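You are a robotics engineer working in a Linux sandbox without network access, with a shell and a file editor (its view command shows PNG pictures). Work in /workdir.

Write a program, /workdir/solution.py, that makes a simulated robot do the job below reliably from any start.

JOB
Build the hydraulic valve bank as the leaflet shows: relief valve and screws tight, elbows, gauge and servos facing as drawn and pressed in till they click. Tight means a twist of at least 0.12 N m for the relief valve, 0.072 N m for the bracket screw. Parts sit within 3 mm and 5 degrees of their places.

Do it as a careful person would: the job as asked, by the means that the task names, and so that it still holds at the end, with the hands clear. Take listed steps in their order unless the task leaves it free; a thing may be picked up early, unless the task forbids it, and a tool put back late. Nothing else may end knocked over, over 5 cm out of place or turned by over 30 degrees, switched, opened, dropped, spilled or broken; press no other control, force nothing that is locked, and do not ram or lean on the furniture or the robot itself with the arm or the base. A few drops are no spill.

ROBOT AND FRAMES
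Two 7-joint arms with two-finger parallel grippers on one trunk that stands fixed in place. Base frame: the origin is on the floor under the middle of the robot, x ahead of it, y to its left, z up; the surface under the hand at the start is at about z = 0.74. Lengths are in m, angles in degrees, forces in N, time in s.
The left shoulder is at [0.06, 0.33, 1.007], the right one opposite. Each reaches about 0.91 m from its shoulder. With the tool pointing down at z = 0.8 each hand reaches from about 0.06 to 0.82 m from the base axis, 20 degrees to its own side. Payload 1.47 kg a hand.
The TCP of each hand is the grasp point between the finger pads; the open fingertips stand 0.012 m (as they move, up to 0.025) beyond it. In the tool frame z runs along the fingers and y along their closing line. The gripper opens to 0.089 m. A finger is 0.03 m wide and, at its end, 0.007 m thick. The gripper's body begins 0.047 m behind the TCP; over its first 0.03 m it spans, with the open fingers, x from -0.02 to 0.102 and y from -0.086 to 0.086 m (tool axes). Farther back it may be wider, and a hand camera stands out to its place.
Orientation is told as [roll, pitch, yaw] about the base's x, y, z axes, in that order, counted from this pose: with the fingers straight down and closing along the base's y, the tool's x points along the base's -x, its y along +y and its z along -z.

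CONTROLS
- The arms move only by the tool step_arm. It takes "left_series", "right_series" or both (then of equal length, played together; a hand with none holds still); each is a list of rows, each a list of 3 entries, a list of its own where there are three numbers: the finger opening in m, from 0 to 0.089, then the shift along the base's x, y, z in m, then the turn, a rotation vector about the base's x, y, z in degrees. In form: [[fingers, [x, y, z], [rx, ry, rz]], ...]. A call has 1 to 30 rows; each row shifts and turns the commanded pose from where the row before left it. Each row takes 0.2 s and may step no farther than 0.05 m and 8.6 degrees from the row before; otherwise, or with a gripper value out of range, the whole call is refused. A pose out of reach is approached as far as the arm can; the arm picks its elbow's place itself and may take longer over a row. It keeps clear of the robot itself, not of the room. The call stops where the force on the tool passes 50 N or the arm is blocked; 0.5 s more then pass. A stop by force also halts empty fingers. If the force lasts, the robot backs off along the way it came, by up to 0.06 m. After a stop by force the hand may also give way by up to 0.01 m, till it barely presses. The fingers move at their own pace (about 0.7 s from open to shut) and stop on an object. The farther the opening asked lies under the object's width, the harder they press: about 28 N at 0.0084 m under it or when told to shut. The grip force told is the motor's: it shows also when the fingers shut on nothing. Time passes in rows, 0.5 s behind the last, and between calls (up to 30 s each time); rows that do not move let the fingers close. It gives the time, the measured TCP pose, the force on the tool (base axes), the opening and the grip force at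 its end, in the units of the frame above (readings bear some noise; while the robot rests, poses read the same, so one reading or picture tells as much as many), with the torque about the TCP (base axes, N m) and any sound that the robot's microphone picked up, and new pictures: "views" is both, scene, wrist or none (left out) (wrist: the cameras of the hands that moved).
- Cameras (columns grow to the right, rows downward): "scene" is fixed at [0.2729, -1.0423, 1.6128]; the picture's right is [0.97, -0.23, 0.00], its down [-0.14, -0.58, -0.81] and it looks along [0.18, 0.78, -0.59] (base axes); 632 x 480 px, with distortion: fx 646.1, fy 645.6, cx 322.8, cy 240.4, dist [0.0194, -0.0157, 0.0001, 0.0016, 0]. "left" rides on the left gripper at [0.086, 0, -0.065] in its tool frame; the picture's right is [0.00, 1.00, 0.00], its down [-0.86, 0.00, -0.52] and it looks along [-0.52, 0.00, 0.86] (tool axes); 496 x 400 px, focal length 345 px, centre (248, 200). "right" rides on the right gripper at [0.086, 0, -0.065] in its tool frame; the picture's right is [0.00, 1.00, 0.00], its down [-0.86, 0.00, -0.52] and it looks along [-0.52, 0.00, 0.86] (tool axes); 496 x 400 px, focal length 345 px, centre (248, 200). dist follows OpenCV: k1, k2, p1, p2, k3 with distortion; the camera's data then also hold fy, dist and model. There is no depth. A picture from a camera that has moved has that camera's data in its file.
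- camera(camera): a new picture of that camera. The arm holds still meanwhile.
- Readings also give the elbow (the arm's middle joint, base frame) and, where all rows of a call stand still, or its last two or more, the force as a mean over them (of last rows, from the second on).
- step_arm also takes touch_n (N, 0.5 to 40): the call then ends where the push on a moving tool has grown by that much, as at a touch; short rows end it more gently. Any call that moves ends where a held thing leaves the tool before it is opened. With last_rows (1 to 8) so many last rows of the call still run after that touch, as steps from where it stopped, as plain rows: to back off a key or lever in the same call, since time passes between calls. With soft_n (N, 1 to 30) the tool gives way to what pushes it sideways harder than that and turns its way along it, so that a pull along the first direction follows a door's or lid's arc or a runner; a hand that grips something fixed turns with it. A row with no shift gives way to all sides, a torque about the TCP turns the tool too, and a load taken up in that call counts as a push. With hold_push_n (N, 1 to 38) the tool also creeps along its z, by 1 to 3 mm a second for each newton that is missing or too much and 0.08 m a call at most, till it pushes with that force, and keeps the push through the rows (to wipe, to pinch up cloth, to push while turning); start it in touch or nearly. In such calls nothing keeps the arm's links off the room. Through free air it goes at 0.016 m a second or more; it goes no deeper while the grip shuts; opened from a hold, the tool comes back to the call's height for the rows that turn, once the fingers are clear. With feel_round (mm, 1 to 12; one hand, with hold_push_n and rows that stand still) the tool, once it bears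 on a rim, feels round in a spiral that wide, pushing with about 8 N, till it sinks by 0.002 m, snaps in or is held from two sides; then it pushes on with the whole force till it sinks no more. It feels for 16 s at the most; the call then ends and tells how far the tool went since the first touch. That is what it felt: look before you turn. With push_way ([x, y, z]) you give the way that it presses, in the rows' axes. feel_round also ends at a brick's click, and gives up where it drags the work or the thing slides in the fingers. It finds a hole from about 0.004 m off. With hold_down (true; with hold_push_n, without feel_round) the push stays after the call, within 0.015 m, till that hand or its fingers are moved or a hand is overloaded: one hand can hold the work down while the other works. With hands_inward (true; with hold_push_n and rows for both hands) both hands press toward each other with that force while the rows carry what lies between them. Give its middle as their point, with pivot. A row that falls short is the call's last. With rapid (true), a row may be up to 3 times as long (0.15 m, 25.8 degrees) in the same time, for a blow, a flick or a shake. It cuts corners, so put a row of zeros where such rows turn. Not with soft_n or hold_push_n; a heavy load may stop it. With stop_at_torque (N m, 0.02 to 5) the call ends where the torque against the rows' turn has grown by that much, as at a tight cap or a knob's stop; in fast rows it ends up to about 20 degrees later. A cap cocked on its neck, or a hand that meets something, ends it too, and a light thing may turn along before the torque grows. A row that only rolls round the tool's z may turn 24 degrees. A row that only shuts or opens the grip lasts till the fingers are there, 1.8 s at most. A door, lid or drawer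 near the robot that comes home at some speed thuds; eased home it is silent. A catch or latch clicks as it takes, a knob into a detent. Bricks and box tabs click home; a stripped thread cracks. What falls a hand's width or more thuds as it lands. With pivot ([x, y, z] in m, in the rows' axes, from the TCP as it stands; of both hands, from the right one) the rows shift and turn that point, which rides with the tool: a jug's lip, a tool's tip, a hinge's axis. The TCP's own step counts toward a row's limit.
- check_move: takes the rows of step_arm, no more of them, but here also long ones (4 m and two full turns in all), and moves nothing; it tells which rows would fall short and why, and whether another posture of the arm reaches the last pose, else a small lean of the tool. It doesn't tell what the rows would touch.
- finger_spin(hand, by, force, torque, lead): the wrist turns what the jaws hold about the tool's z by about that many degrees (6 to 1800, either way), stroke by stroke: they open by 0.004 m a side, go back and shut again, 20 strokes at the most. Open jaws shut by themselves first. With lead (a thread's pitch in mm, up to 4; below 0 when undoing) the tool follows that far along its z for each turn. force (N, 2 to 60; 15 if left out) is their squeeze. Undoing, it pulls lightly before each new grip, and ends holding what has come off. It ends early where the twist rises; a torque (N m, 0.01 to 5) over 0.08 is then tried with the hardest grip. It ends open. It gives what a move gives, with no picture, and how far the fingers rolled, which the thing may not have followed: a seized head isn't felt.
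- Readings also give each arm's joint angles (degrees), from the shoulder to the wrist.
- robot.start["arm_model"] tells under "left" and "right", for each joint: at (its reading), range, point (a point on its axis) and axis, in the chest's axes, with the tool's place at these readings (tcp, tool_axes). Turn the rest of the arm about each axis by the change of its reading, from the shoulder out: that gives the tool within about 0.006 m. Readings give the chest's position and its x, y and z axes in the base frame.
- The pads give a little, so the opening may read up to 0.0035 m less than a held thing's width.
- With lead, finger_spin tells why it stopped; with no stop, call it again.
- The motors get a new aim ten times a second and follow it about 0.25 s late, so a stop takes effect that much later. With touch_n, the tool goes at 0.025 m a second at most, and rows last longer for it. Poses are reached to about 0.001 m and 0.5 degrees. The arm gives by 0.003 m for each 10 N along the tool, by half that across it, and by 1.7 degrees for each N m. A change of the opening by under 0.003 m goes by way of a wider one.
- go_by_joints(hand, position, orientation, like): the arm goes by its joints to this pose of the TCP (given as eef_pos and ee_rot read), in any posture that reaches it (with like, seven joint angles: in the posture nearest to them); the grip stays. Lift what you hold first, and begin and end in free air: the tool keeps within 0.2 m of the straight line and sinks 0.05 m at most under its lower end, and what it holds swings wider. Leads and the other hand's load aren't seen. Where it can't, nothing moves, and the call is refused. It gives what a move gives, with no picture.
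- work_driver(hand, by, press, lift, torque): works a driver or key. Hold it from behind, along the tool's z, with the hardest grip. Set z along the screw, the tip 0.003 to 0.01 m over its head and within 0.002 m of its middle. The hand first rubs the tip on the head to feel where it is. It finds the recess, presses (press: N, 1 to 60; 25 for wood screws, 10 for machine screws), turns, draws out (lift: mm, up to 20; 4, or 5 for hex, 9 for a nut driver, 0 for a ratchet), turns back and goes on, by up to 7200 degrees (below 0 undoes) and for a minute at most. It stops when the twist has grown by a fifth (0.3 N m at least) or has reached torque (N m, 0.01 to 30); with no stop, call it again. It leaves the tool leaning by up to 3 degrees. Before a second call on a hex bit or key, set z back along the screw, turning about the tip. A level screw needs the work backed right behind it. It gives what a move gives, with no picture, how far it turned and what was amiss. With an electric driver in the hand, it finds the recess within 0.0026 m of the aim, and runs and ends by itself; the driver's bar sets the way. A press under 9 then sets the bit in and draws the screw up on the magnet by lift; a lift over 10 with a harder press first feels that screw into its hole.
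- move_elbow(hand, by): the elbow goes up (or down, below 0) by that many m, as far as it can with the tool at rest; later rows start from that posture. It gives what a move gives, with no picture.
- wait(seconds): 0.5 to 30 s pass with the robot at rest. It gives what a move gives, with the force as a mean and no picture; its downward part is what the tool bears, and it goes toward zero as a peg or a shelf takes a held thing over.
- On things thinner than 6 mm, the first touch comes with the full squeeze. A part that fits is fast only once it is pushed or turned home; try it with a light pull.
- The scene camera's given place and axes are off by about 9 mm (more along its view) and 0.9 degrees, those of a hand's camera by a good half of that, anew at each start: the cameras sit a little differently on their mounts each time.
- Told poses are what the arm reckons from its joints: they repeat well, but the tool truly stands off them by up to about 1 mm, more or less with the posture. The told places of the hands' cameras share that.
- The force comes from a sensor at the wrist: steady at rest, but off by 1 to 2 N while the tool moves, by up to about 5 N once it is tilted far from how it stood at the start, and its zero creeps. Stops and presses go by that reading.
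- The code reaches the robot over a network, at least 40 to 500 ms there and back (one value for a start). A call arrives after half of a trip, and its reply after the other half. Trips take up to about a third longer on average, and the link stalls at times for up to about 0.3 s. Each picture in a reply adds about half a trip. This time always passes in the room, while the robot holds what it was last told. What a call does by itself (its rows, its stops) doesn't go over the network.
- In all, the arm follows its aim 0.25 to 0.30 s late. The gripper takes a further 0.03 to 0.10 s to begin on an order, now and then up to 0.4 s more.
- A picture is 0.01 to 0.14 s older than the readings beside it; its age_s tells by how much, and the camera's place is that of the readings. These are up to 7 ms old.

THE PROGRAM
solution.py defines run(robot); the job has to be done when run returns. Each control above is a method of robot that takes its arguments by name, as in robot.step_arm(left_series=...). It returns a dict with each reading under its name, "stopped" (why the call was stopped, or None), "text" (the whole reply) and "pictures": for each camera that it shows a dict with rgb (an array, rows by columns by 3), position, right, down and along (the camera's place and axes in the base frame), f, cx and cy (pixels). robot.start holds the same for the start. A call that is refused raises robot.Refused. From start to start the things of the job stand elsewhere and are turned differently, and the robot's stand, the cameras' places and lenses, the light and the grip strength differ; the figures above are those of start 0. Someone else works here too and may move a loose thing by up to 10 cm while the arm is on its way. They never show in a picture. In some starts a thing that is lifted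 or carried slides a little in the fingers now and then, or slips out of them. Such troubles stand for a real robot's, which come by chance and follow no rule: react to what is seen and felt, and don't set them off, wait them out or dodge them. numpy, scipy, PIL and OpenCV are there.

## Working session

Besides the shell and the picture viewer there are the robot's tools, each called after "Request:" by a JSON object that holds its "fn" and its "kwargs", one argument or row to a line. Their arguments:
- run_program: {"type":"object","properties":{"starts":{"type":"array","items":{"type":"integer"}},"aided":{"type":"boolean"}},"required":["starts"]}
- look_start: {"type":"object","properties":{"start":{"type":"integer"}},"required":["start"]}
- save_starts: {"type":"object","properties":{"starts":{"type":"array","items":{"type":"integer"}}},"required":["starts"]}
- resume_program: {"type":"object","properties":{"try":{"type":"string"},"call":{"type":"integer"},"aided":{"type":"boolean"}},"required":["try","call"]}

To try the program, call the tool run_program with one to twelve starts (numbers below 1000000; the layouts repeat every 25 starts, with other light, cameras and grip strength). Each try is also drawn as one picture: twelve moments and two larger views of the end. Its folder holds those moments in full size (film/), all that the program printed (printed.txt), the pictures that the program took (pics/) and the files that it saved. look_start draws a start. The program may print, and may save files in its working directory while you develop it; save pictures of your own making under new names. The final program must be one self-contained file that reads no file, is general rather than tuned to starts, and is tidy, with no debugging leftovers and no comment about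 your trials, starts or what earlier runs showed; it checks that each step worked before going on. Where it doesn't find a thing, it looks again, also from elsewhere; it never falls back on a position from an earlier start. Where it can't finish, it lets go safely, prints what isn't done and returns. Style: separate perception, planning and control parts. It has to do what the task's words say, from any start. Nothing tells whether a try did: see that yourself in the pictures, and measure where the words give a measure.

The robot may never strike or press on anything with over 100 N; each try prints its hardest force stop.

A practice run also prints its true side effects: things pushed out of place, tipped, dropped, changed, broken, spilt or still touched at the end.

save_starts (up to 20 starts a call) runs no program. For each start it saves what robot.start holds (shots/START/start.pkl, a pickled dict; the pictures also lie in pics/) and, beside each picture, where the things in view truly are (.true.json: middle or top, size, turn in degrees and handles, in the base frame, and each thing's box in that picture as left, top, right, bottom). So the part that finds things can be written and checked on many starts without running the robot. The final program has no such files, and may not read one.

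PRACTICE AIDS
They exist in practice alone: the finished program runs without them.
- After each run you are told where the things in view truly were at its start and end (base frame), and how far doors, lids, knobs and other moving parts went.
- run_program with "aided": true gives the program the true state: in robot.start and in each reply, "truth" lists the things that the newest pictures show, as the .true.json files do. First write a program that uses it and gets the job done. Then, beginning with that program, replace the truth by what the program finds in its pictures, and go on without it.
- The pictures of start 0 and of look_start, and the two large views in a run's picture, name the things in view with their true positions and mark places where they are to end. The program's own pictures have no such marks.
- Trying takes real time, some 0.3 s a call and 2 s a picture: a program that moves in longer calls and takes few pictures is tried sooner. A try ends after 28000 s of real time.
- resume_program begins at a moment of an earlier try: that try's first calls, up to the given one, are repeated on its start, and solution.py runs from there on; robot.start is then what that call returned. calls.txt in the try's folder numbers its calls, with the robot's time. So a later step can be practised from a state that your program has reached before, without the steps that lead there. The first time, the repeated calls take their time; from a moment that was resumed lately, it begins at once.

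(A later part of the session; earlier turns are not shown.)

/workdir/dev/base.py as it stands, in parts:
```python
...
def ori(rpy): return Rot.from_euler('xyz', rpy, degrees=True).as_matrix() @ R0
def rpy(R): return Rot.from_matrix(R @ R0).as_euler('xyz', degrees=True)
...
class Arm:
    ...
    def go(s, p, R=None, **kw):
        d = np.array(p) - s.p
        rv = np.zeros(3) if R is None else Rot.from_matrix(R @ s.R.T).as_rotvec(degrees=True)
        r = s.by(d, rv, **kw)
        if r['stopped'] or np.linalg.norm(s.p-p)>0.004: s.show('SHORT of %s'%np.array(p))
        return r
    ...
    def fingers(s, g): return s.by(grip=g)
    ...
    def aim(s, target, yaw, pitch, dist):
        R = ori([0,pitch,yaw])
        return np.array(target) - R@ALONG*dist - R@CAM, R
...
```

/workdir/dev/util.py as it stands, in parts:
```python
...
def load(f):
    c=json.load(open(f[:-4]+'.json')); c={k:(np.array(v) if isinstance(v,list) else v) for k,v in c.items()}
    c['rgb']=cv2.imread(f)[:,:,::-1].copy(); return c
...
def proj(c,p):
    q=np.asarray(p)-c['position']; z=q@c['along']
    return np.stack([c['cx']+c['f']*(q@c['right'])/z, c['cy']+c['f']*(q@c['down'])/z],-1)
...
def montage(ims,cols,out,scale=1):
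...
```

Request:
{"fn": "run_program", "kwargs": {
  "starts": [1,7,3]
}}

```text
start 1: the program ran to its end; ended at 71 s after 54 calls; force stops 0; side effects: none; picture: runs/006_start1/film.png
truly, at the start (base frame, m): valve block middle [0.601, -0.065, 0.767], turned -89.0 degrees; valve spool middle [0.613, 0.074, 0.756], turned -48.0 degrees; shaft coupling middle [0.737, 0.139, 0.748], turned -124.0 degrees; valve spool middle [0.588, 0.269, 0.756], turned 43.0 degrees; shaft coupling middle [0.718, 0.098, 0.748], turned -119.0 degrees; valve spool middle [0.654, 0.289, 0.756], turned 118.0 degrees; shaft coupling middle [0.799, 0.044, 0.748], turned 81.0 degrees; servo plate middle [0.715, -0.041, 0.754], turned -66.0 degrees; valve servo middle [0.501, -0.063, 0.747], turned -166.0 degrees; valve servo middle [0.492, 0.04, 0.747], turned -50.0 degrees; valve servo middle [0.625, 0.322, 0.747], turned -86.0 degrees; red elbow middle [0.623, -0.395, 0.746], turned 10.0 degrees; blue elbow middle [0.471, -0.15, 0.746], turned 80.0 degrees; pressure gauge middle [0.509, -0.334, 0.754], turned 115.0 degrees; relief valve middle [0.649, -0.28, 0.754], turned -83.0 degrees; bracket screw middle [0.513, -0.433, 0.748], turned -116.0 degrees
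truly, at the end (base frame, m): valve block middle [0.601, -0.065, 0.767], turned -89.0 degrees; valve spool middle [0.613, 0.074, 0.756], turned -48.0 degrees; shaft coupling middle [0.737, 0.139, 0.748], turned -124.0 degrees; valve spool middle [0.588, 0.269, 0.756], turned 43.0 degrees; shaft coupling middle [0.718, 0.098, 0.748], turned -119.0 degrees; valve spool middle [0.654, 0.289, 0.756], turned 118.0 degrees; shaft coupling middle [0.799, 0.044, 0.748], turned 81.0 degrees; servo plate middle [0.715, -0.041, 0.754], turned -66.0 degrees; valve servo middle [0.501, -0.063, 0.747], turned -166.0 degrees; valve servo middle [0.492, 0.04, 0.747], turned -50.0 degrees; valve servo middle [0.625, 0.322, 0.747], turned -86.0 degrees; red elbow middle [0.623, -0.395, 0.746], turned 10.0 degrees; blue elbow middle [0.471, -0.15, 0.746], turned 80.0 degrees; pressure gauge middle [0.509, -0.334, 0.754], turned 115.0 degrees; relief valve middle [0.649, -0.28, 0.754], turned -83.0 degrees; bracket screw middle [0.513, -0.433, 0.748], turned -116.0 degrees
got
   rest: t36.9 p[ 0.5006 -0.52    0.7644] r[0.1, 0.1, -30.1] f[ 0.2 -0.1  0.2] tq[0.   0.03 0.  ] gap0.0 g22.1 
touch 0.015: t40.7 p[ 0.5003 -0.5194  0.7653] r[0.1, 0.1, -30.1] f[-0.3  0.1  0.5] tq[-0.02 -0.01 -0.01] gap0.0147 g0.2 stopped in row 7 (right hand): the force on the tool changed by as much as was asked; the commanded pose now lies on the row's line, as far along as the tool got
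   rest: t41.8 p[ 0.5004 -0.5194  0.7653] r[0.1, 0.1, -30.1] f[-0.3  0.2  0. ] tq[-0.03 -0.02 -0.01] gap0.0147 g0.1 
touch 0.03: t45.6 p[ 0.4998 -0.5197  0.7649] r[0.1, 0.1, -30.1] f[-0.3  0.1  0.1] tq[-0.02 -0.04 -0.01] gap0.0301 g0.1 stopped in row 7 (right hand): the force on the tool changed by as much as was asked; the commanded pose now lies on the row's line, as far along as the tool got
   rest: t46.6 p[ 0.4998 -0.5197  0.7649] r[0.1, 0.1, -30.1] f[0.  0.2 0.1] tq[-0.03  0.01  0.  ] gap0.0301 g0.0 
touch 0.045: t50.6 p[ 0.4998 -0.5201  0.7634] r[0.0, 0.0, -30.1] f[0.  0.  0.3] tq[0.   0.01 0.  ] gap0.0448 g0.1 stopped in row 8 (right hand): the force on the tool changed by as much as was asked; the commanded pose now lies on the row's line, as far along as the tool got
   rest: t51.6 p[ 0.4998 -0.5201  0.7634] r[0.1, 0.0, -30.1] f[0.3 0.  0.2] tq[-0.02  0.03  0.  ] gap0.0448 g0.1 
touch 0.06: t55.9 p[ 0.5003 -0.521   0.7611] r[0.0, 0.0, -30.1] f[0.  0.1 0.5] tq[-0.01  0.02 -0.02] gap0.0602 g0.3 stopped in row 9 (right hand): the force on the tool changed by as much as was asked; the commanded pose now lies on the row's line, as far along as the tool got
   rest: t57.0 p[ 0.5003 -0.521   0.7611] r[0.0, 0.0, -30.1] f[0.1 0.  0.2] tq[-0.01  0.02  0.  ] gap0.0602 g0.1 
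touch 0.075: t61.5 p[ 0.4999 -0.5198  0.7573] r[0.0, 0.0, -30.1] f[0.1 0.  0.4] tq[-0.04  0.04  0.  ] gap0.0752 g0.2 stopped in row 11 (right hand): the force on the tool changed by as much as was asked; the commanded pose now lies on the row's line, as far along as the tool got
   rest: t62.6 p[ 0.4999 -0.5197  0.7573] r[0.0, 0.0, -30.1] f[-0.2 -0.1  0.3] tq[-0.01  0.01  0.  ] gap0.0749 g0.1 
touch 0.089: t67.7 p[ 0.5001 -0.5197  0.7522] r[0.0, 0.0, -30.1] f[0.2 0.2 0.2] tq[-0.05  0.04  0.  ] gap0.089 g0.1 stopped in row 14 (right hand): the force on the tool changed by as much as was asked; the commanded pose now lies on the row's line, as far along as the tool got
   rest: t68.8 p[ 0.5001 -0.5197  0.7522] r[0.0, -0.1, -30.1] f[0.2 0.  0. ] tq[-0.02  0.03  0.01] gap0.089 g0.1 
43.72226905822754

start 7: the program ran to its end; ended at 88 s after 54 calls; force stops 0; side effects: none; picture: runs/006_start7/film.png
truly, at the start (base frame, m): valve block middle [0.565, 0.037, 0.767], turned -95.0 degrees; valve spool middle [0.403, 0.204, 0.756], turned 148.0 degrees; shaft coupling middle [0.477, 0.338, 0.748], turned -123.0 degrees; valve spool middle [0.689, 0.164, 0.756], turned 96.0 degrees; shaft coupling middle [0.464, 0.071, 0.748], turned 30.0 degrees; valve spool middle [0.436, -0.098, 0.756], turned 9.0 degrees; shaft coupling middle [0.683, 0.096, 0.748], turned -103.0 degrees; servo plate middle [0.673, -0.02, 0.754], turned -95.0 degrees; valve servo middle [0.55, 0.355, 0.747], turned -163.0 degrees; valve servo middle [0.475, -0.026, 0.747], turned 174.0 degrees; valve servo middle [0.734, 0.329, 0.747], turned 15.0 degrees; red elbow middle [0.493, -0.089, 0.746], turned -98.0 degrees; blue elbow middle [0.419, -0.038, 0.746], turned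 22.0 degrees; pressure gauge middle [0.6, -0.111, 0.754], turned 98.0 degrees; relief valve middle [0.419, -0.304, 0.754], turned -90.0 degrees; bracket screw middle [0.754, 0.033, 0.748], turned 10.0 degrees
truly, at the end (base frame, m): valve block middle [0.565, 0.037, 0.767], turned -95.0 degrees; shaft coupling middle [0.464, 0.071, 0.748], turned 30.0 degrees; valve spool middle [0.436, -0.098, 0.756], turned 9.0 degrees; servo plate middle [0.673, -0.02, 0.754], turned -95.0 degrees; valve servo middle [0.475, -0.026, 0.747], turned 174.0 degrees; red elbow middle [0.493, -0.089, 0.746], turned -98.0 degrees; blue elbow middle [0.419, -0.038, 0.746], turned 22.0 degrees; pressure gauge middle [0.6, -0.111, 0.754], turned 98.0 degrees; relief valve middle [0.419, -0.304, 0.754], turned -90.0 degrees; bracket screw middle [0.474, -0.333, 0.748], turned -27.0 degrees; quick coupler middle [0.46, -0.595, 0.756], turned -99.0 degrees; breaker attachment middle [0.597, -0.646, 0.756], turned -35.0 degrees; lifting magnet middle [0.47, -0.675, 0.762], turned -90.0 degrees; cross screwdriver middle [0.646, -0.302, 0.841], turned -109.0 degrees; tool block middle [0.66, -0.263, 0.775], turned -109.0 degrees; fitting block middle [0.47, -0.22, 0.751], turned -90.0 degrees

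   rest: t45.7 p[ 0.4999 -0.5209  0.7647] r[0.0, 0.0, -29.8] f[0.  0.1 0.4] tq[-0.02  0.    0.01] gap0.0 g22.2 
touch 0.015: t50.3 p[ 0.4995 -0.5196  0.7655] r[0.0, 0.0, -29.8] f[0.  0.1 0.9] tq[-0.02 -0.01  0.01] gap0.0148 g0.1 stopped in row 6 (right hand): the force on the tool changed by as much as was asked; the commanded pose now lies on the row's line, as far along as the tool got
   rest: t51.7 p[ 0.4996 -0.5195  0.7655] r[0.0, 0.0, -29.8] f[-0.1  0.1  0.4] tq[-0.01 -0.01  0.01] gap0.0148 g0.1 
touch 0.03: t56.4 p[ 0.5005 -0.521   0.7652] r[0.0, 0.0, -29.8] f[ 0.  -0.2  0.3] tq[0.02 0.01 0.  ] gap0.03 g0.1 stopped in row 7 (right hand): the force on the tool changed by as much as was asked; the commanded pose now lies on the row's line, as far along as the tool got
   rest: t57.8 p[ 0.5006 -0.521   0.7652] r[0.0, 0.0, -29.8] f[0.  0.  0.2] tq[0.   0.01 0.01] gap0.03 g0.1 
touch 0.045: t62.6 p[ 0.4998 -0.5198  0.764 ] r[0.0, 0.0, -29.8] f[0.1 0.5 0.6] tq[-0.05 -0.01  0.01] gap0.0448 g0.1 stopped in row 8 (right hand): the force on the tool changed by as much as was asked; the commanded pose now lies on the row's line, as far along as the tool got
   rest: t64.0 p[ 0.4997 -0.5199  0.764 ] r[0.0, 0.0, -29.8] f[-0.1  0.4  0.5] tq[-0.04 -0.01  0.01] gap0.0448 g0.0 
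touch 0.06: t69.1 p[ 0.4996 -0.5199  0.7615] r[0.0, 0.0, -29.8] f[-0.5  0.2  0.6] tq[-0.03 -0.05  0.  ] gap0.06 g0.4 stopped in row 9 (right hand): the force on the tool changed by as much as was asked; the commanded pose now lies on the row's line, as far along as the tool got
   rest: t70.6 p[ 0.4996 -0.5199  0.7615] r[0.0, 0.0, -29.8] f[-0.3  0.1  0.5] tq[-0.01 -0.03  0.  ] gap0.06 g0.1 
touch 0.075: t76.0 p[ 0.5003 -0.5205  0.7577] r[0.0, 0.0, -29.8] f[-0.1  0.3  0.8] tq[-0.02 -0.02  0.01] gap0.0748 g0.0 stopped in row 10 (right hand): the force on the tool changed by as much as was asked; the commanded pose now lies on the row's line, as far along as the tool got
   rest: t77.3 p[ 0.5007 -0.5198  0.7576] r[0.0, 0.0, -29.8] f[-0.2  0.   0.3] tq[ 0.   -0.02  0.01] gap0.0748 g0.0 
touch 0.089: t83.3 p[ 0.4998 -0.52    0.7526] r[0.0, 0.0, -29.8] f[-0.2  0.   0.7] tq[-0.02 -0.01  0.01] gap0.0888 g0.1 stopped in row 13 (right hand): the force on the tool changed by as much as was asked; the commanded pose now lies on the row's line, as far along as the tool got
   rest: t84.6 p[ 0.4998 -0.52    0.7526] r[0.0, 0.0, -29.8] f[0.  0.1 0.7] tq[-0.01 -0.01  0.01] gap0.0888 g0.0 
53.239638805389404

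start 3: the program ran to its end; ended at 75 s after 54 calls; force stops 0; side effects: none; picture: runs/006_start3/film.png
truly, at the start (base frame, m): valve block middle [0.547, -0.017, 0.767], turned -89.0 degrees; valve spool middle [0.443, 0.344, 0.756], turned -5.0 degrees; shaft coupling middle [0.423, -0.047, 0.748], turned -35.0 degrees; valve spool middle [0.398, 0.317, 0.756], turned 160.0 degrees; shaft coupling middle [0.494, 0.408, 0.748], turned -48.0 degrees; valve spool middle [0.413, 0.005, 0.756], turned 102.0 degrees; shaft coupling middle [0.627, 0.083, 0.748], turned 134.0 degrees; servo plate middle [0.67, -0.034, 0.754], turned -89.0 degrees; valve servo middle [0.721, 0.277, 0.747], turned -148.0 degrees; valve servo middle [0.456, 0.103, 0.747], turned -27.0 degrees; valve servo middle [0.614, 0.373, 0.747], turned 169.0 degrees; red elbow middle [0.629, -0.133, 0.746], turned 38.0 degrees; blue elbow middle [0.417, -0.266, 0.746], turned -132.0 degrees; pressure gauge middle [0.458, -0.111, 0.754], turned -65.0 degrees; relief valve middle [0.47, -0.028, 0.754], turned 137.0 degrees; bracket screw middle [0.747, 0.071, 0.748], turned -161.0 degrees
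truly, at the end (base frame, m): valve block middle [0.547, -0.017, 0.767], turned -89.0 degrees; valve spool middle [0.443, 0.344, 0.756], turned -5.0 degrees; shaft coupling middle [0.423, -0.047, 0.748], turned -35.0 degrees; shaft coupling middle [0.494, 0.408, 0.748], turned -48.0 degrees; valve spool middle [0.413, 0.005, 0.756], turned 102.0 degrees; valve servo middle [0.721, 0.277, 0.747], turned -148.0 degrees; valve servo middle [0.614, 0.373, 0.747], turned 169.0 degrees; red elbow middle [0.629, -0.133, 0.746], turned 38.0 degrees; blue elbow middle [0.417, -0.266, 0.746], turned -132.0 degrees; pressure gauge middle [0.458, -0.111, 0.754], turned -65.0 degrees; relief valve middle [0.47, -0.028, 0.754], turned 137.0 degrees; bracket screw middle [0.747, 0.071, 0.748], turned -161.0 degrees; bracket screw middle [0.446, -0.368, 0.748], turned 76.0 degrees; quick coupler middle [0.461, -0.594, 0.756], turned -99.0 degrees; breaker attachment middle [0.597, -0.646, 0.756], turned -35.0 degrees; lifting magnet middle [0.47, -0.675, 0.762], turned -90.0 degrees
192  0.7645] r[0.1, -0.1, -29.8] f[-0.1  0.   0.2] tq[-0.01  0.    0.  ] gap0.0 g22.4 
touch 0.015: t42.8 p[ 0.5003 -0.5204  0.7654] r[0.1, -0.1, -29.9] f[0.  0.1 0.5] tq[-0.04  0.    0.  ] gap0.0148 g0.3 stopped in row 7 (right hand): the force on the tool changed by as much as was asked; the commanded pose now lies on the row's line, as far along as the tool got
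   rest: t44.0 p[ 0.5003 -0.5202  0.7654] r[0.1, -0.1, -29.8] f[0.  0.2 0.3] tq[-0.04  0.    0.  ] gap0.0148 g0.1 
touch 0.03: t48.0 p[ 0.5003 -0.5204  0.765 ] r[0.1, -0.1, -29.9] f[-0.1 -0.1  0.2] tq[ 0.   -0.02  0.01] gap0.03 g0.1 stopped in row 7 (right hand): the force on the tool changed by as much as was asked; the commanded pose now lies on the row's line, as far along as the tool got
   rest: t49.2 p[ 0.5002 -0.5203  0.765 ] r[0.1, -0.1, -29.8] f[-0.3 -0.1  0. ] tq[ 0.01 -0.02  0.01] gap0.03 g0.0 
touch 0.045: t53.4 p[ 0.4994 -0.5192  0.7635] r[0.1, 0.0, -29.9] f[-0.4 -0.3  0.5] tq[ 0.01 -0.03  0.01] gap0.0451 g0.8 stopped in row 8 (right hand): the force on the tool changed by as much as was asked; the commanded pose now lies on the row's line, as far along as the tool got
   rest: t54.5 p[ 0.4994 -0.5191  0.7636] r[0.1, -0.1, -29.8] f[-0.3  0.   0.3] tq[-0.01 -0.02  0.01] gap0.0448 g0.0 
touch 0.06: t59.1 p[ 0.4999 -0.5203  0.7614] r[0.1, -0.1, -29.9] f[-0.3 -0.2  0.5] tq[ 0.01 -0.04  0.01] gap0.0599 g0.2 stopped in row 9 (right hand): the force on the tool changed by as much as was asked; the commanded pose now lies on the row's line, as far along as the tool got
   rest: t60.3 p[ 0.4999 -0.5202  0.7614] r[0.1, -0.1, -29.8] f[-0.3 -0.3  0.4] tq[ 0.   -0.04  0.02] gap0.0599 g0.1 
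touch 0.075: t65.1 p[ 0.5005 -0.52    0.7573] r[0.1, -0.1, -29.8] f[-0.1  0.1  0.5] tq[-0.06 -0.03  0.01] gap0.0748 g0.1 stopped in row 11 (right hand): the force on the tool changed by as much as was asked; the commanded pose now lies on the row's line, as far along as the tool got
   rest: t66.3 p[ 0.5004 -0.5199  0.7573] r[0.1, -0.1, -29.8] f[-0.2 -0.1  0.4] tq[-0.02 -0.03  0.01] gap0.0748 g0.1 
touch 0.089: t71.7 p[ 0.4999 -0.5202  0.7525] r[0.1, -0.1, -29.8] f[-0.2  0.2  0.3] tq[-0.06 -0.02  0.01] gap0.0888 g0.0 stopped in row 13 (right hand): the force on the tool changed by as much as was asked; the commanded pose now lies on the row's line, as far along as the tool got
   rest: t72.8 p[ 0.4999 -0.5202  0.7526] r[0.1, -0.1, -29.8] f[-0.1  0.3  0.1] tq[-0.02 -0.03  0.  ] gap0.0888 g0.1 
46.84822916984558
```

```bash
cd /workdir; ls runs; for d in $(ls -d runs/* | tail -3); do head -1 $d/printed.txt; tail -1 $d/printed.txt; done
```

```text
002_start1
004_start0
005_start1
006_start1
006_start3
006_start7
wall 1798046778.0439005
43.72226905822754
wall 1798046777.3670192
46.84822916984558
wall 1798046777.3832579
53.239638805389404
```

```bash
cd /workdir; python3 - <<'E'
import sys; sys.path.insert(0,'dev')
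from util import *
d='runs/006_start1'
fs=sorted(glob.glob(d+'/pics/*left.png'))[1:]+sorted(glob.glob(d+'/pics/*right.png'))[3:]
print(fs)
montage([load(f)['rgb'][::-1,::-1] for f in fs[:8]],4,'tmp/a.png')
E
head -12 runs/006_start1/printed.txt
```

```text
['runs/006_start1/pics/005_left.png', 'runs/006_start1/pics/007_left.png', 'runs/006_start1/pics/009_left.png', 'runs/006_start1/pics/012_left.png', 'runs/006_start1/pics/014_left.png', 'runs/006_start1/pics/022_right.png', 'runs/006_start1/pics/024_right.png', 'runs/006_start1/pics/027_right.png']
wall 1798046778.0439005
SHORT of [0.42   0.1401 1.1858]: t8.2 p[0.4177 0.1479 1.1808] r[-2.3, -48.3, -85.0] f[ 1.  -0.3  0.5] tq[ 0.14  0.1  -0.1 ] gap0.089 g0.0 
L: t8.2 p[0.4177 0.1479 1.1808] r[-2.3, -48.3, -85.0] f[ 1.  -0.3  0.5] tq[ 0.14  0.1  -0.1 ] gap0.089 g0.0 
R: t12.7 p[ 0.4197 -0.1496  0.9999] r[-0.1, 0.0, -90.1] f[0.  0.3 0.1] tq[-0.04 -0.01  0.  ] gap0.089 g0.0 
R: t17.1 p[ 0.4195 -0.1506  1.0001] r[-0.1, 0.0, 179.8] f[ 0.  -0.1 -0.3] tq[0.02 0.01 0.  ] gap0.0883 g0.1 
R: t22.4 p[ 0.42   -0.1499  0.9995] r[-0.1, 0.0, 0.3] f[ 0.1  0.2 -0.3] tq[-0.02  0.01 -0.01] gap0.0883 g0.1 
g: t23.2 p[ 0.42   -0.1499  0.9996] r[-0.1, 0.0, 0.2] f[0.2 0.  0. ] tq[0.01 0.03 0.  ] gap0.0883 g0.1 
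g: t24.5 p[ 0.42   -0.1499  0.9996] r[-0.1, 0.0, 0.2] f[ 0.  -0.1  0. ] tq[0.02 0.   0.  ] gap0.0595 g0.0 
g: t25.7 p[ 0.42   -0.1499  0.9996] r[-0.1, 0.0, 0.2] f[ 0.2  0.2 -0.1] tq[-0.01  0.03  0.  ] gap0.0397 g0.1 
g: t26.8 p[ 0.42   -0.1499  0.9995] r[-0.1, 0.0, 0.2] f[-0.1  0.  -0.1] tq[ 0.01 -0.01  0.  ] gap0.0195 g0.1 
g: t27.9 p[ 0.42   -0.1499  0.9996] r[-0.1, 0.0, 0.2] f[0.1 0.1 0. ] tq[0.   0.03 0.  ] gap0.0 g23.1 
touch 0.0: t35.9 p[ 0.5006 -0.52    0.7644] r[0.1, 0.1, -30.1] f[ 0.1 -0.1  0.5] tq[-0.01  0.02 -0.01] gap0.0 g22.8 stopped in row 10 (right hand): the force on the tool changed by as much as was asked; the commanded pose now lies on the row's line, as far along as the tool got
```

View /workdir/tmp/a.png

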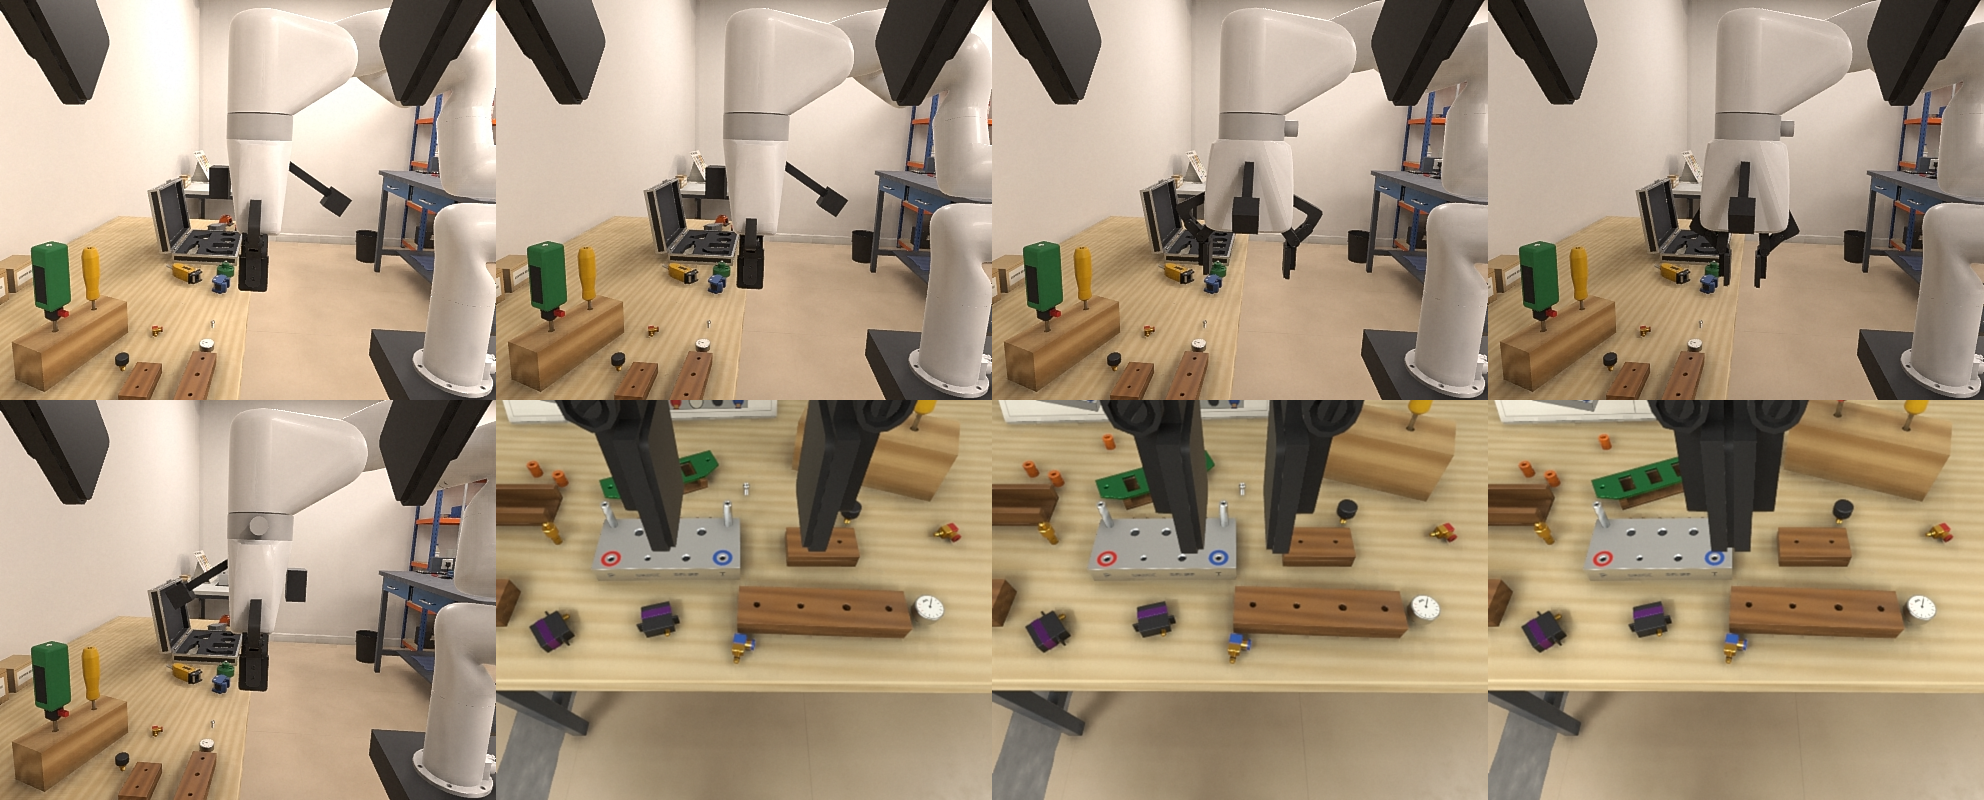

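```bash
cd /workdir; cat >> dev/util.py <<'E'
def rectify(c,o,ex,ey,xr,yr,s,grid=10,lab=True):
    """picture of the plane o + x ex + y ey (mm), s px per mm; y runs down"""
    xs=np.arange(xr[0],xr[1],1/s); ys=np.arange(yr[0],yr[1],1/s)
    X,Y=np.meshgrid(xs,ys)
    P=np.asarray(o)+(X[...,None]*np.asarray(ex)+Y[...,None]*np.asarray(ey))/1000
    uv=proj(c,P).astype(np.float32)-0.5
    im=cv2.remap(c['rgb'],uv[...,0],uv[...,1],cv2.INTER_CUBIC)
    if grid:
        ov=im.copy()
        for x in range(int(np.ceil(xr[0]/grid)*grid),int(xr[1]),grid):
            u=int(round((x-xr[0])*s)); cv2.line(ov,(u,0),(u,im.shape[0]),(0,255,255),1)
            if lab: cv2.putText(im,str(x),(u+1,10),0,0.35,(255,0,0),1);cv2.putText(ov,str(x),(u+1,10),0,0.35,(255,0,0),1)
        for y in range(int(np.ceil(yr[0]/grid)*grid),int(yr[1]),grid):
            v=int(round((y-yr[0])*s)); cv2.line(ov,(0,v),(im.shape[1],v),(0,255,255),1)
            if lab: cv2.putText(im,str(y),(1,v-1),0,0.35,(255,0,0),1);cv2.putText(ov,str(y),(1,v-1),0,0.35,(255,0,0),1)
        im=cv2.addWeighted(im,0.7,ov,0.3,0)
    return im
E
python3 - <<'E'
import sys; sys.path.insert(0,'dev')
from util import *
d='runs/006_start1/pics/'
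o=[0.42,-0.15,1.0]
ims=[rectify(load(d+f),o,[-1,0,0],[0,0,-1],(-110,130),(-310,40),2.6,20) for f in ['007_left.png','009_left.png','012_left.png']]
montage(ims,3,'tmp/a.png')
E
```

```text
(no output)
```

View /workdir/tmp/a.png

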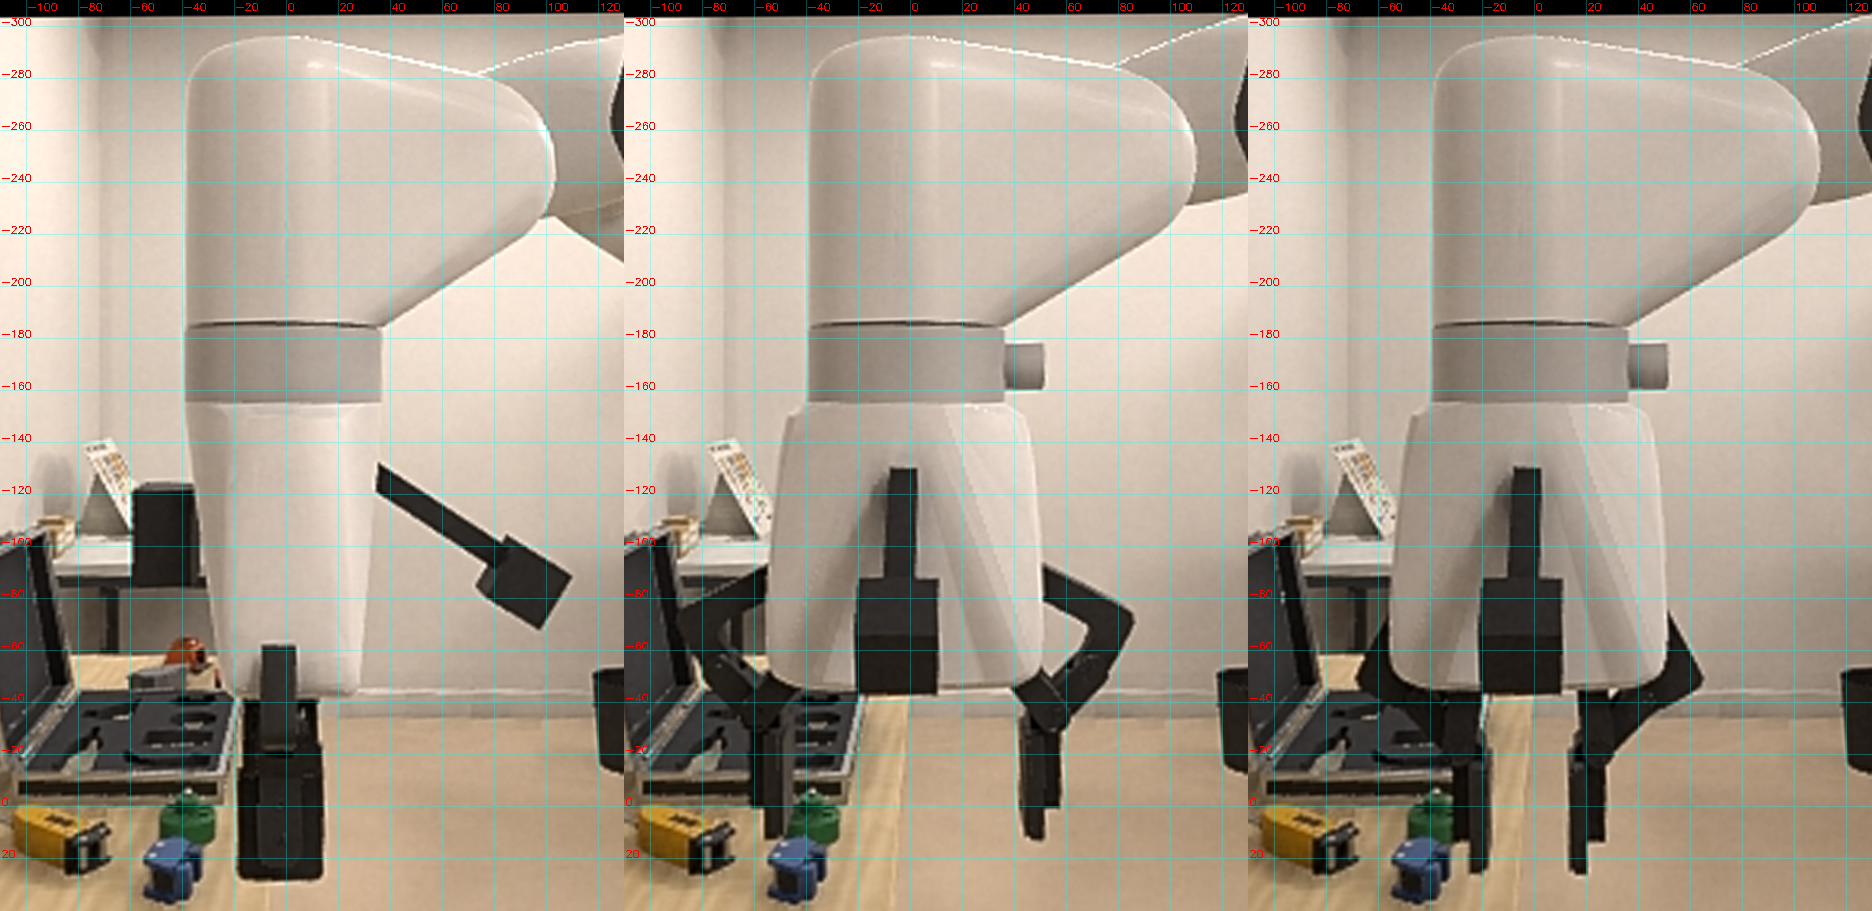

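```bash
cd /workdir; cat dev/base.py > solution.py; cat >> solution.py <<'E'
def run(robot):
    L, R = Arm(robot,'left'), Arm(robot,'right')
    log=[]
    def pic(a,tag):
        c=a.pic(); log.append(dict(tag=tag,hand=a.name,p=a.p,R=a.R,gap=a.gap,q=a.q,pic=c))
    def look(a,tag,tg,views):
        for yaw,pitch,dist in views:
            p,Rm=a.aim(tg,yaw,pitch,dist)
            a.go([p[0],p[1],max(p[2],0.83)],Rm); a.go(p,Rm); pic(a,tag); a.go([p[0],p[1],0.85])
    R.go([0.42,-0.3,1.05])
    L.go([0.50,0.27,0.9])
    for g in (0.089,0.06,0.03,0.015): L.fingers(g); pic(L,'fing')
    L.fingers(0.089)
    V=[(0,20,0.135),(0,-35,0.125),(0,-45,0.115)]
    look(L,'servo',[0.55,0.355,0.747],V+[(-60,-40,0.12),(-90,0,0.14)])
    look(L,'coupling',[0.477,0.338,0.748],V)
    look(L,'spool',[0.403,0.204,0.756],V)
    L.go([0.50,0.1,0.9],ori([0,0,0]))
    for yaw,pitch,dist in [(0,0,0.2),(0,-30,0.2),(-45,0,0.2),(-90,0,0.22),(-135,0,0.22),(-180,0,0.22),(-180,-20,0.2),(-90,-25,0.22),(0,20,0.2)]:
        p,Rm=L.aim([0.565,0.037,0.762],yaw,pitch,dist); L.go(p,Rm); pic(L,'block')
    L.go([0.55,0.1,0.9],ori([0,0,0]))
    look(L,'plate',[0.673,-0.02,0.758],[(0,0,0.18),(0,-30,0.18),(-40,-10,0.18)])
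    look(L,'screw',[0.754,0.033,0.748],[(0,-35,0.12)])
    L.go([0.45,0.1,0.9],ori([0,0,0]))
    look(L,'elbow',[0.419,-0.038,0.746],V+[(-60,-40,0.12),(-90,0,0.13)])
    L.go([0.45,0.3,1.0],ori([0,0,0]))
    R.go([0.42,-0.3,0.9])
    for g in (0.089,0.06,0.03,0.015): R.fingers(g); pic(R,'fing')
    R.fingers(0.089)
    look(R,'relief',[0.419,-0.304,0.754],V)
    look(R,'screw',[0.474,-0.333,0.748],V)
    look(R,'gauge',[0.6,-0.111,0.754],[(0,0,0.14),(0,-40,0.125)])
    R.go([0.5,-0.1,0.9],ori([0,0,0]))
    for yaw,pitch,dist in [(0,0,0.2),(0,-30,0.2),(-45,0,0.2),(-90,0,0.22),(-135,0,0.22)]:
        p,Rm=R.aim([0.565,0.037,0.762],yaw,pitch,dist); R.go(p,Rm); pic(R,'block')
    pickle.dump(log,open('log.pkl','wb'))
E
```

```text
(no output)
```

Request:
{"fn": "run_program", "kwargs": {
  "starts": [7]
}}

```text
start 7: the program ran to its end; ended at 221 s after 166 calls; force stops 0; side effects: none; picture: runs/007_start7/film.png
truly, at the start (base frame, m): valve block middle [0.565, 0.037, 0.767], turned -95.0 degrees; valve spool middle [0.403, 0.204, 0.756], turned 148.0 degrees; shaft coupling middle [0.477, 0.338, 0.748], turned -123.0 degrees; valve spool middle [0.689, 0.164, 0.756], turned 96.0 degrees; shaft coupling middle [0.464, 0.071, 0.748], turned 30.0 degrees; valve spool middle [0.436, -0.098, 0.756], turned 9.0 degrees; shaft coupling middle [0.683, 0.096, 0.748], turned -103.0 degrees; servo plate middle [0.673, -0.02, 0.754], turned -95.0 degrees; valve servo middle [0.55, 0.355, 0.747], turned -163.0 degrees; valve servo middle [0.475, -0.026, 0.747], turned 174.0 degrees; valve servo middle [0.734, 0.329, 0.747], turned 15.0 degrees; red elbow middle [0.493, -0.089, 0.746], turned -98.0 degrees; blue elbow middle [0.419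, -0.038, 0.746], turned 22.0 degrees; pressure gauge middle [0.6, -0.111, 0.754], turned 98.0 degrees; relief valve middle [0.419, -0.304, 0.754], turned -90.0 degrees; bracket screw middle [0.754, 0.033, 0.748], turned 10.0 degrees
truly, at the end (base frame, m): valve block middle [0.565, 0.037, 0.767], turned -95.0 degrees; valve spool middle [0.403, 0.204, 0.756], turned 148.0 degrees; shaft coupling middle [0.477, 0.338, 0.748], turned -123.0 degrees; shaft coupling middle [0.464, 0.071, 0.748], turned 30.0 degrees; valve spool middle [0.436, -0.098, 0.756], turned 9.0 degrees; shaft coupling middle [0.683, 0.096, 0.748], turned -103.0 degrees; servo plate middle [0.673, -0.02, 0.754], turned -95.0 degrees; valve servo middle [0.55, 0.355, 0.747], turned -163.0 degrees; valve servo middle [0.475, -0.026, 0.747], turned 174.0 degrees; red elbow middle [0.493, -0.089, 0.746], turned -98.0 degrees; blue elbow middle [0.419, -0.038, 0.746], turned 22.0 degrees; pressure gauge middle [0.6, -0.111, 0.754], turned 98.0 degrees; relief valve middle [0.419, -0.304, 0.754], turned -90.0 degrees; bracket screw middle [0.474, -0.333, 0.748], turned -27.0 degrees; plate rest middle [0.672, -0.02, 0.747], turned -95.0 degrees; servo rest middle [0.615, 0.215, 0.751], turned -90.0 degrees
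SHORT of [0.55   0.3414 0.83  ]: t35.7 p[0.5493 0.3443 0.8336] r[1.8, -6.8, -85.9] f[0.2 0.  0.3] tq[0.   0.02 0.  ] gap0.0884 g0.1 
SHORT of [0.55   0.3414 0.8018]: t36.8 p[0.5479 0.3437 0.8256] r[1.7, -6.8, -86.9] f[ 0.8 -0.1  0.3] tq[ 0.01  0.12 -0.01] gap0.0884 g0.1 
SHORT of [0.5095 0.338  0.83  ]: t39.9 p[0.5457 0.3404 0.8479] r[0.0, -6.8, -79.9] f[0.2 0.  0.3] tq[-0.01  0.02  0.  ] gap0.0884 g0.0 
SHORT of [0.5095 0.338  0.79  ]: t41.2 p[0.5421 0.3406 0.8421] r[-2.0, -6.7, -72.4] f[ 0.3 -0.2  0.2] tq[0.02 0.04 0.  ] gap0.0884 g0.0 
SHORT of [0.565  0.0647 0.8853]: t83.7 p[0.5576 0.0556 0.876 ] r[0.0, -0.3, -65.1] f[0.3 0.2 0.3] tq[-0.02  0.05  0.  ] gap0.0884 g0.1 
SHORT of [0.5846 0.0566 0.8853]: t85.3 p[0.5576 0.0557 0.876 ] r[0.1, -0.3, -65.1] f[ 0.2  0.2 -0.1] tq[-0.03  0.03  0.  ] gap0.0884 g0.2 
SHORT of [0.5927 0.037  0.8853]: t87.0 p[0.5576 0.0557 0.8759] r[0.1, -0.3, -65.1] f[0.2 0.3 0.2] tq[-0.04  0.01  0.  ] gap0.0884 g0.0 
SHORT of [0.6177 0.037  0.8558]: t88.7 p[0.5576 0.0557 0.8759] r[0.1, -0.3, -65.1] f[0.2 0.2 0.2] tq[-0.04  0.02  0.  ] gap0.0884 g0.1 
SHORT of [0.565  0.1143 0.862 ]: t91.0 p[0.5582 0.0572 0.8756] r[-0.1, -0.4, -65.1] f[0.3 0.  0. ] tq[-0.01  0.02  0.  ] gap0.0884 g0.0 
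SHORT of [0.5846 0.0566 0.8853]: t220.5 p[0.5684 0.0603 0.8836] r[0.1, 0.0, -94.1] f[-0.1  0.2  0.7] tq[-0.04 -0.01  0.  ] gap0.0888 g0.1
```

```bash
cd /workdir; d=$(ls -d runs/* | tail -1); ls $d; python3 - <<'E'
import sys,pickle; sys.path.insert(0,'dev')
from util import *
d=sorted(glob.glob('runs/*'))[-1]
L=pickle.load(open(glob.glob(d+'/**/log.pkl',recursive=True)[0],'rb'))
print([(i,l['tag'],l['hand'][0]) for i,l in enumerate(L)])
ims=[l['pic']['rgb'][::-1,::-1][130:270,178:318] for l in L if l['tag'] not in('fing','block','plate')]
montage(ims,7,'tmp/a.png',2)
E
```

```text
calls.txt
film
film.png
log.pkl
pics
printed.txt
solution.py
[(0, 'fing', 'l'), (1, 'fing', 'l'), (2, 'fing', 'l'), (3, 'fing', 'l'), (4, 'servo', 'l'), (5, 'servo', 'l'), (6, 'servo', 'l'), (7, 'servo', 'l'), (8, 'servo', 'l'), (9, 'coupling', 'l'), (10, 'coupling', 'l'), (11, 'coupling', 'l'), (12, 'spool', 'l'), (13, 'spool', 'l'), (14, 'spool', 'l'), (15, 'block', 'l'), (16, 'block', 'l'), (17, 'block', 'l'), (18, 'block', 'l'), (19, 'block', 'l'), (20, 'block', 'l'), (21, 'block', 'l'), (22, 'block', 'l'), (23, 'block', 'l'), (24, 'plate', 'l'), (25, 'plate', 'l'), (26, 'plate', 'l'), (27, 'screw', 'l'), (28, 'elbow', 'l'), (29, 'elbow', 'l'), (30, 'elbow', 'l'), (31, 'elbow', 'l'), (32, 'elbow', 'l'), (33, 'fing', 'r'), (34, 'fing', 'r'), (35, 'fing', 'r'), (36, 'fing', 'r'), (37, 'relief', 'r'), (38, 'relief', 'r'), (39, 'relief', 'r'), (40, 'screw', 'r'), (41, 'screw', 'r'), (42, 'screw', 'r'), (43, 'gauge', 'r'), (44, 'gauge', 'r'), (45, 'block', 'r'), (46, 'block', 'r'), (47, 'block', 'r'), (48, 'block', 'r'), (49, 'block', 'r')]
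```

View /workdir/tmp/a.png

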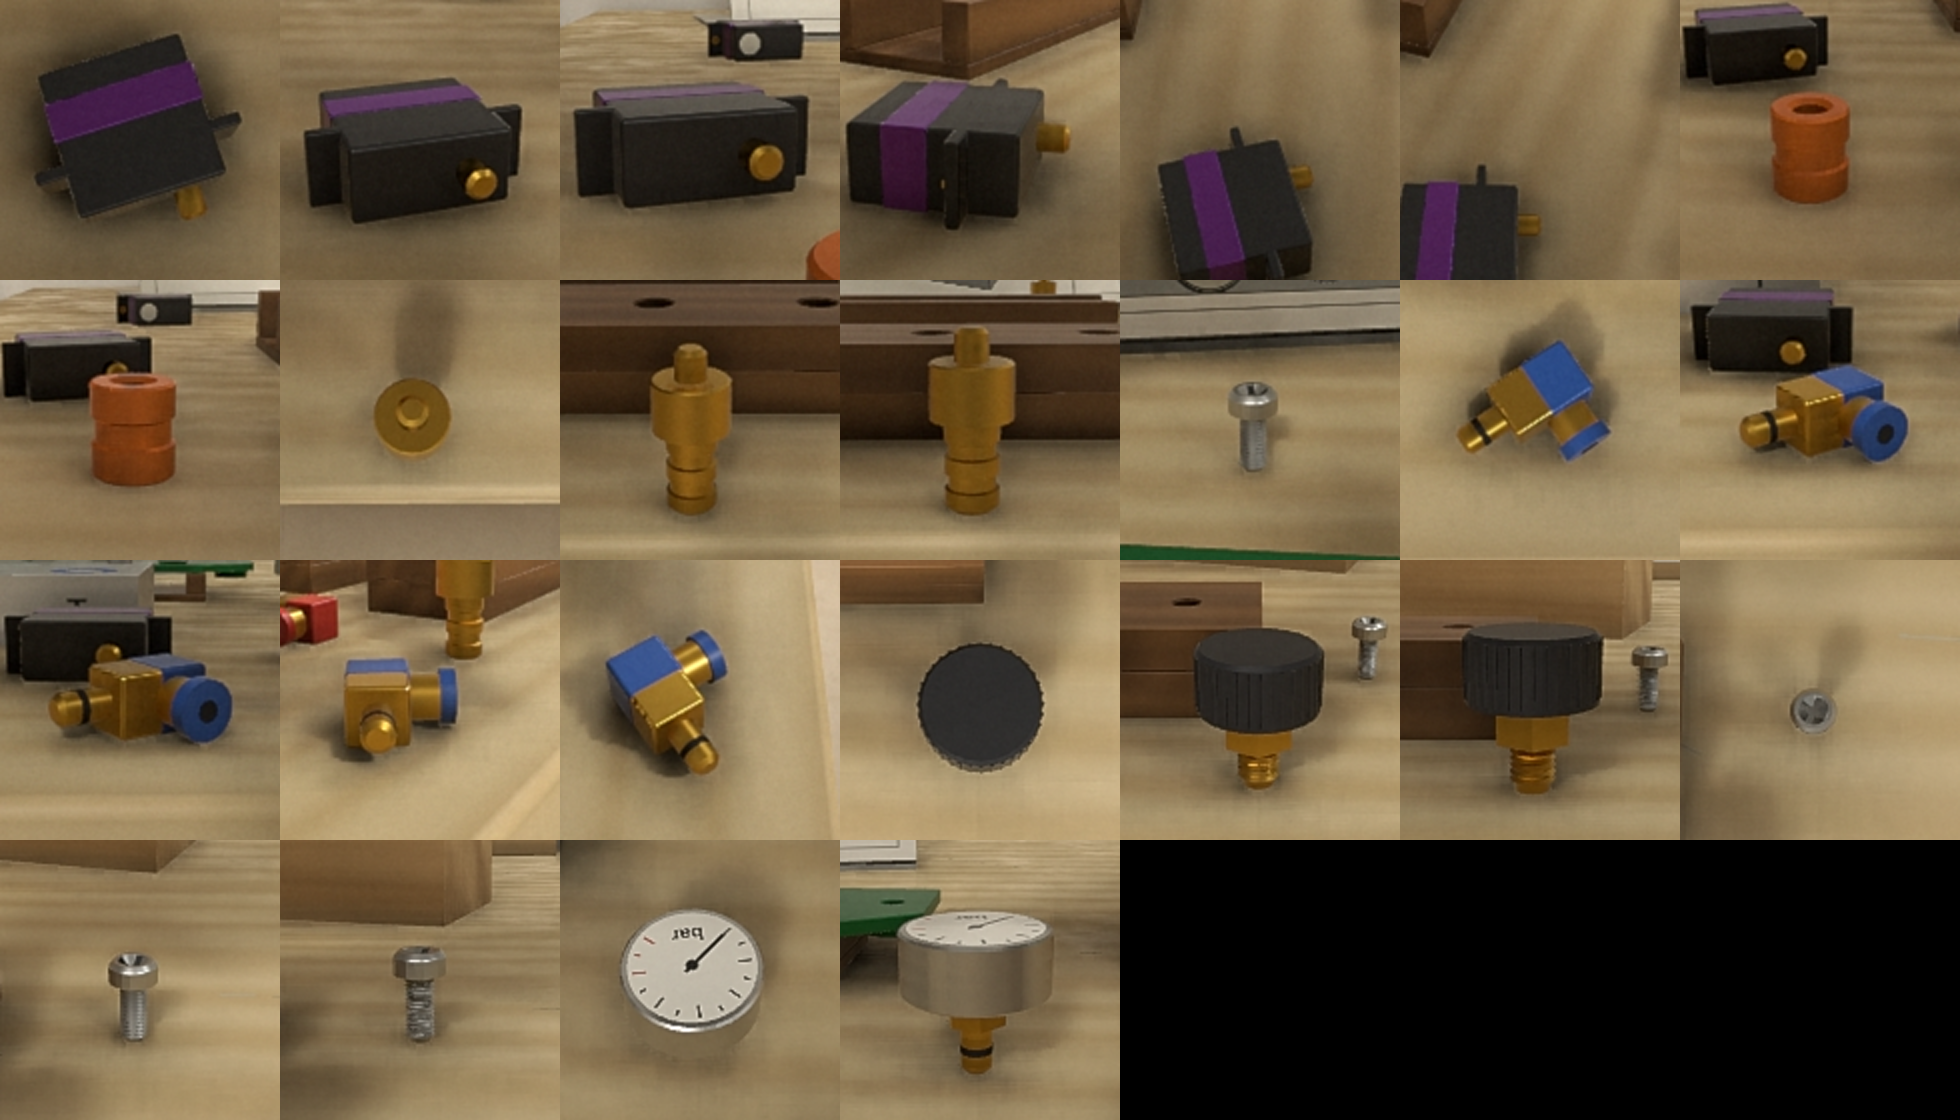

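```bash
cd /workdir; python3 - <<'E'
import sys,pickle; sys.path.insert(0,'dev')
from util import *
np.set_printoptions(precision=4,suppress=True,linewidth=150)
L=pickle.load(open('runs/007_start7/log.pkl','rb'))
from base import *
for i in [7,8,17,18,19,47,48,49]: print(i,L[i]['p'],rpy(L[i]['R']),L[i]['q'])
for i in [0,4,5,17,33,37,48]:
    l=L[i];c=l['pic']; print(i,l['R'].T@(c['position']-l['p']),l['R'].T@c['right'],l['R'].T@c['along'],c['f'],c['age_s'])
ims=[L[i]['pic']['rgb'][::-1,::-1] for i in [0,2,15,16,24,26,45,48]]
montage(ims,4,'tmp/a.png')
E
tail -5 runs/007_start7/calls.txt
```

```text
7 [0.5479 0.3601 0.7917] [ -0.3 -39.9 -59.6] [ 132.6  -46.8 -152.4   99.3 -147.9  -40.5 -113. ]
8 [0.5479 0.3437 0.8256] [  1.7  -6.8 -86.9] [ 170.5  -40.3 -173.9   83.5 -176.5  -55.   -93.7]
17 [0.5517 0.0482 0.8666] [  0.1   0.  -45. ] [ -12.7   35.3   51.5  100.3  -31.5   60.1 -174.9]
18 [0.5576 0.0556 0.876 ] [ -0.   -0.3 -65.1] [ -26.1   86.7  103.9   95.1  -85.4  103.2 -175.3]
19 [0.5576 0.0557 0.876 ] [  0.1  -0.3 -65.1] [ -26.2   86.7  103.8   95.1  -85.4  103.2 -175.2]
47 [0.5526 0.0493 0.8677] [ -0.1  -0.2 -45.1] [ 175.6  -55.5 -114.3   81.8  -51.2   75.4  -70.4]
48 [0.5643 0.0626 0.8839] [  0.1   0.2 -85.3] [175.4 -75.5 -88.9  73.1 -76.4  95.  -25.4]
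49 [0.5684 0.0603 0.8836] [  0.1   0.  -94.1] [175.6 -74.9 -89.8  72.3 -75.8  94.7 -17.3]
0 [ 0.0839  0.0004 -0.065 ] [0.0006 1.     0.002 ] [-0.5162 -0.0014  0.8565] 345.2 0.031
4 [ 0.0846  0.0007 -0.0657] [0.0001 1.     0.0021] [-0.5171 -0.0016  0.8559] 345.2 0.039
5 [ 0.0846  0.0009 -0.0639] [0.0012 1.     0.0012] [-0.516  -0.0004  0.8566] 345.2 0.042
17 [ 0.085   0.0014 -0.0653] [0.0006 1.     0.0018] [-0.5173 -0.0012  0.8558] 345.2 0.049
33 [ 0.0871  0.0003 -0.0648] [-0.0001  1.      0.0022] [-0.5174 -0.0019  0.8558] 345.2 0.053
37 [ 0.0875  0.0004 -0.0642] [-0.0002  1.      0.0011] [-0.5176 -0.0011  0.8557] 345.2 0.031
48 [ 0.0866 -0.0006 -0.0644] [0.0009 0.9999 0.0006] [-0.5202 -0.0001  0.854 ] 345.2 0.039
162 216.5 s camera
163 218.7 s step_arm
164 219.1 s camera
165 220.5 s step_arm
166 220.9 s camera
```

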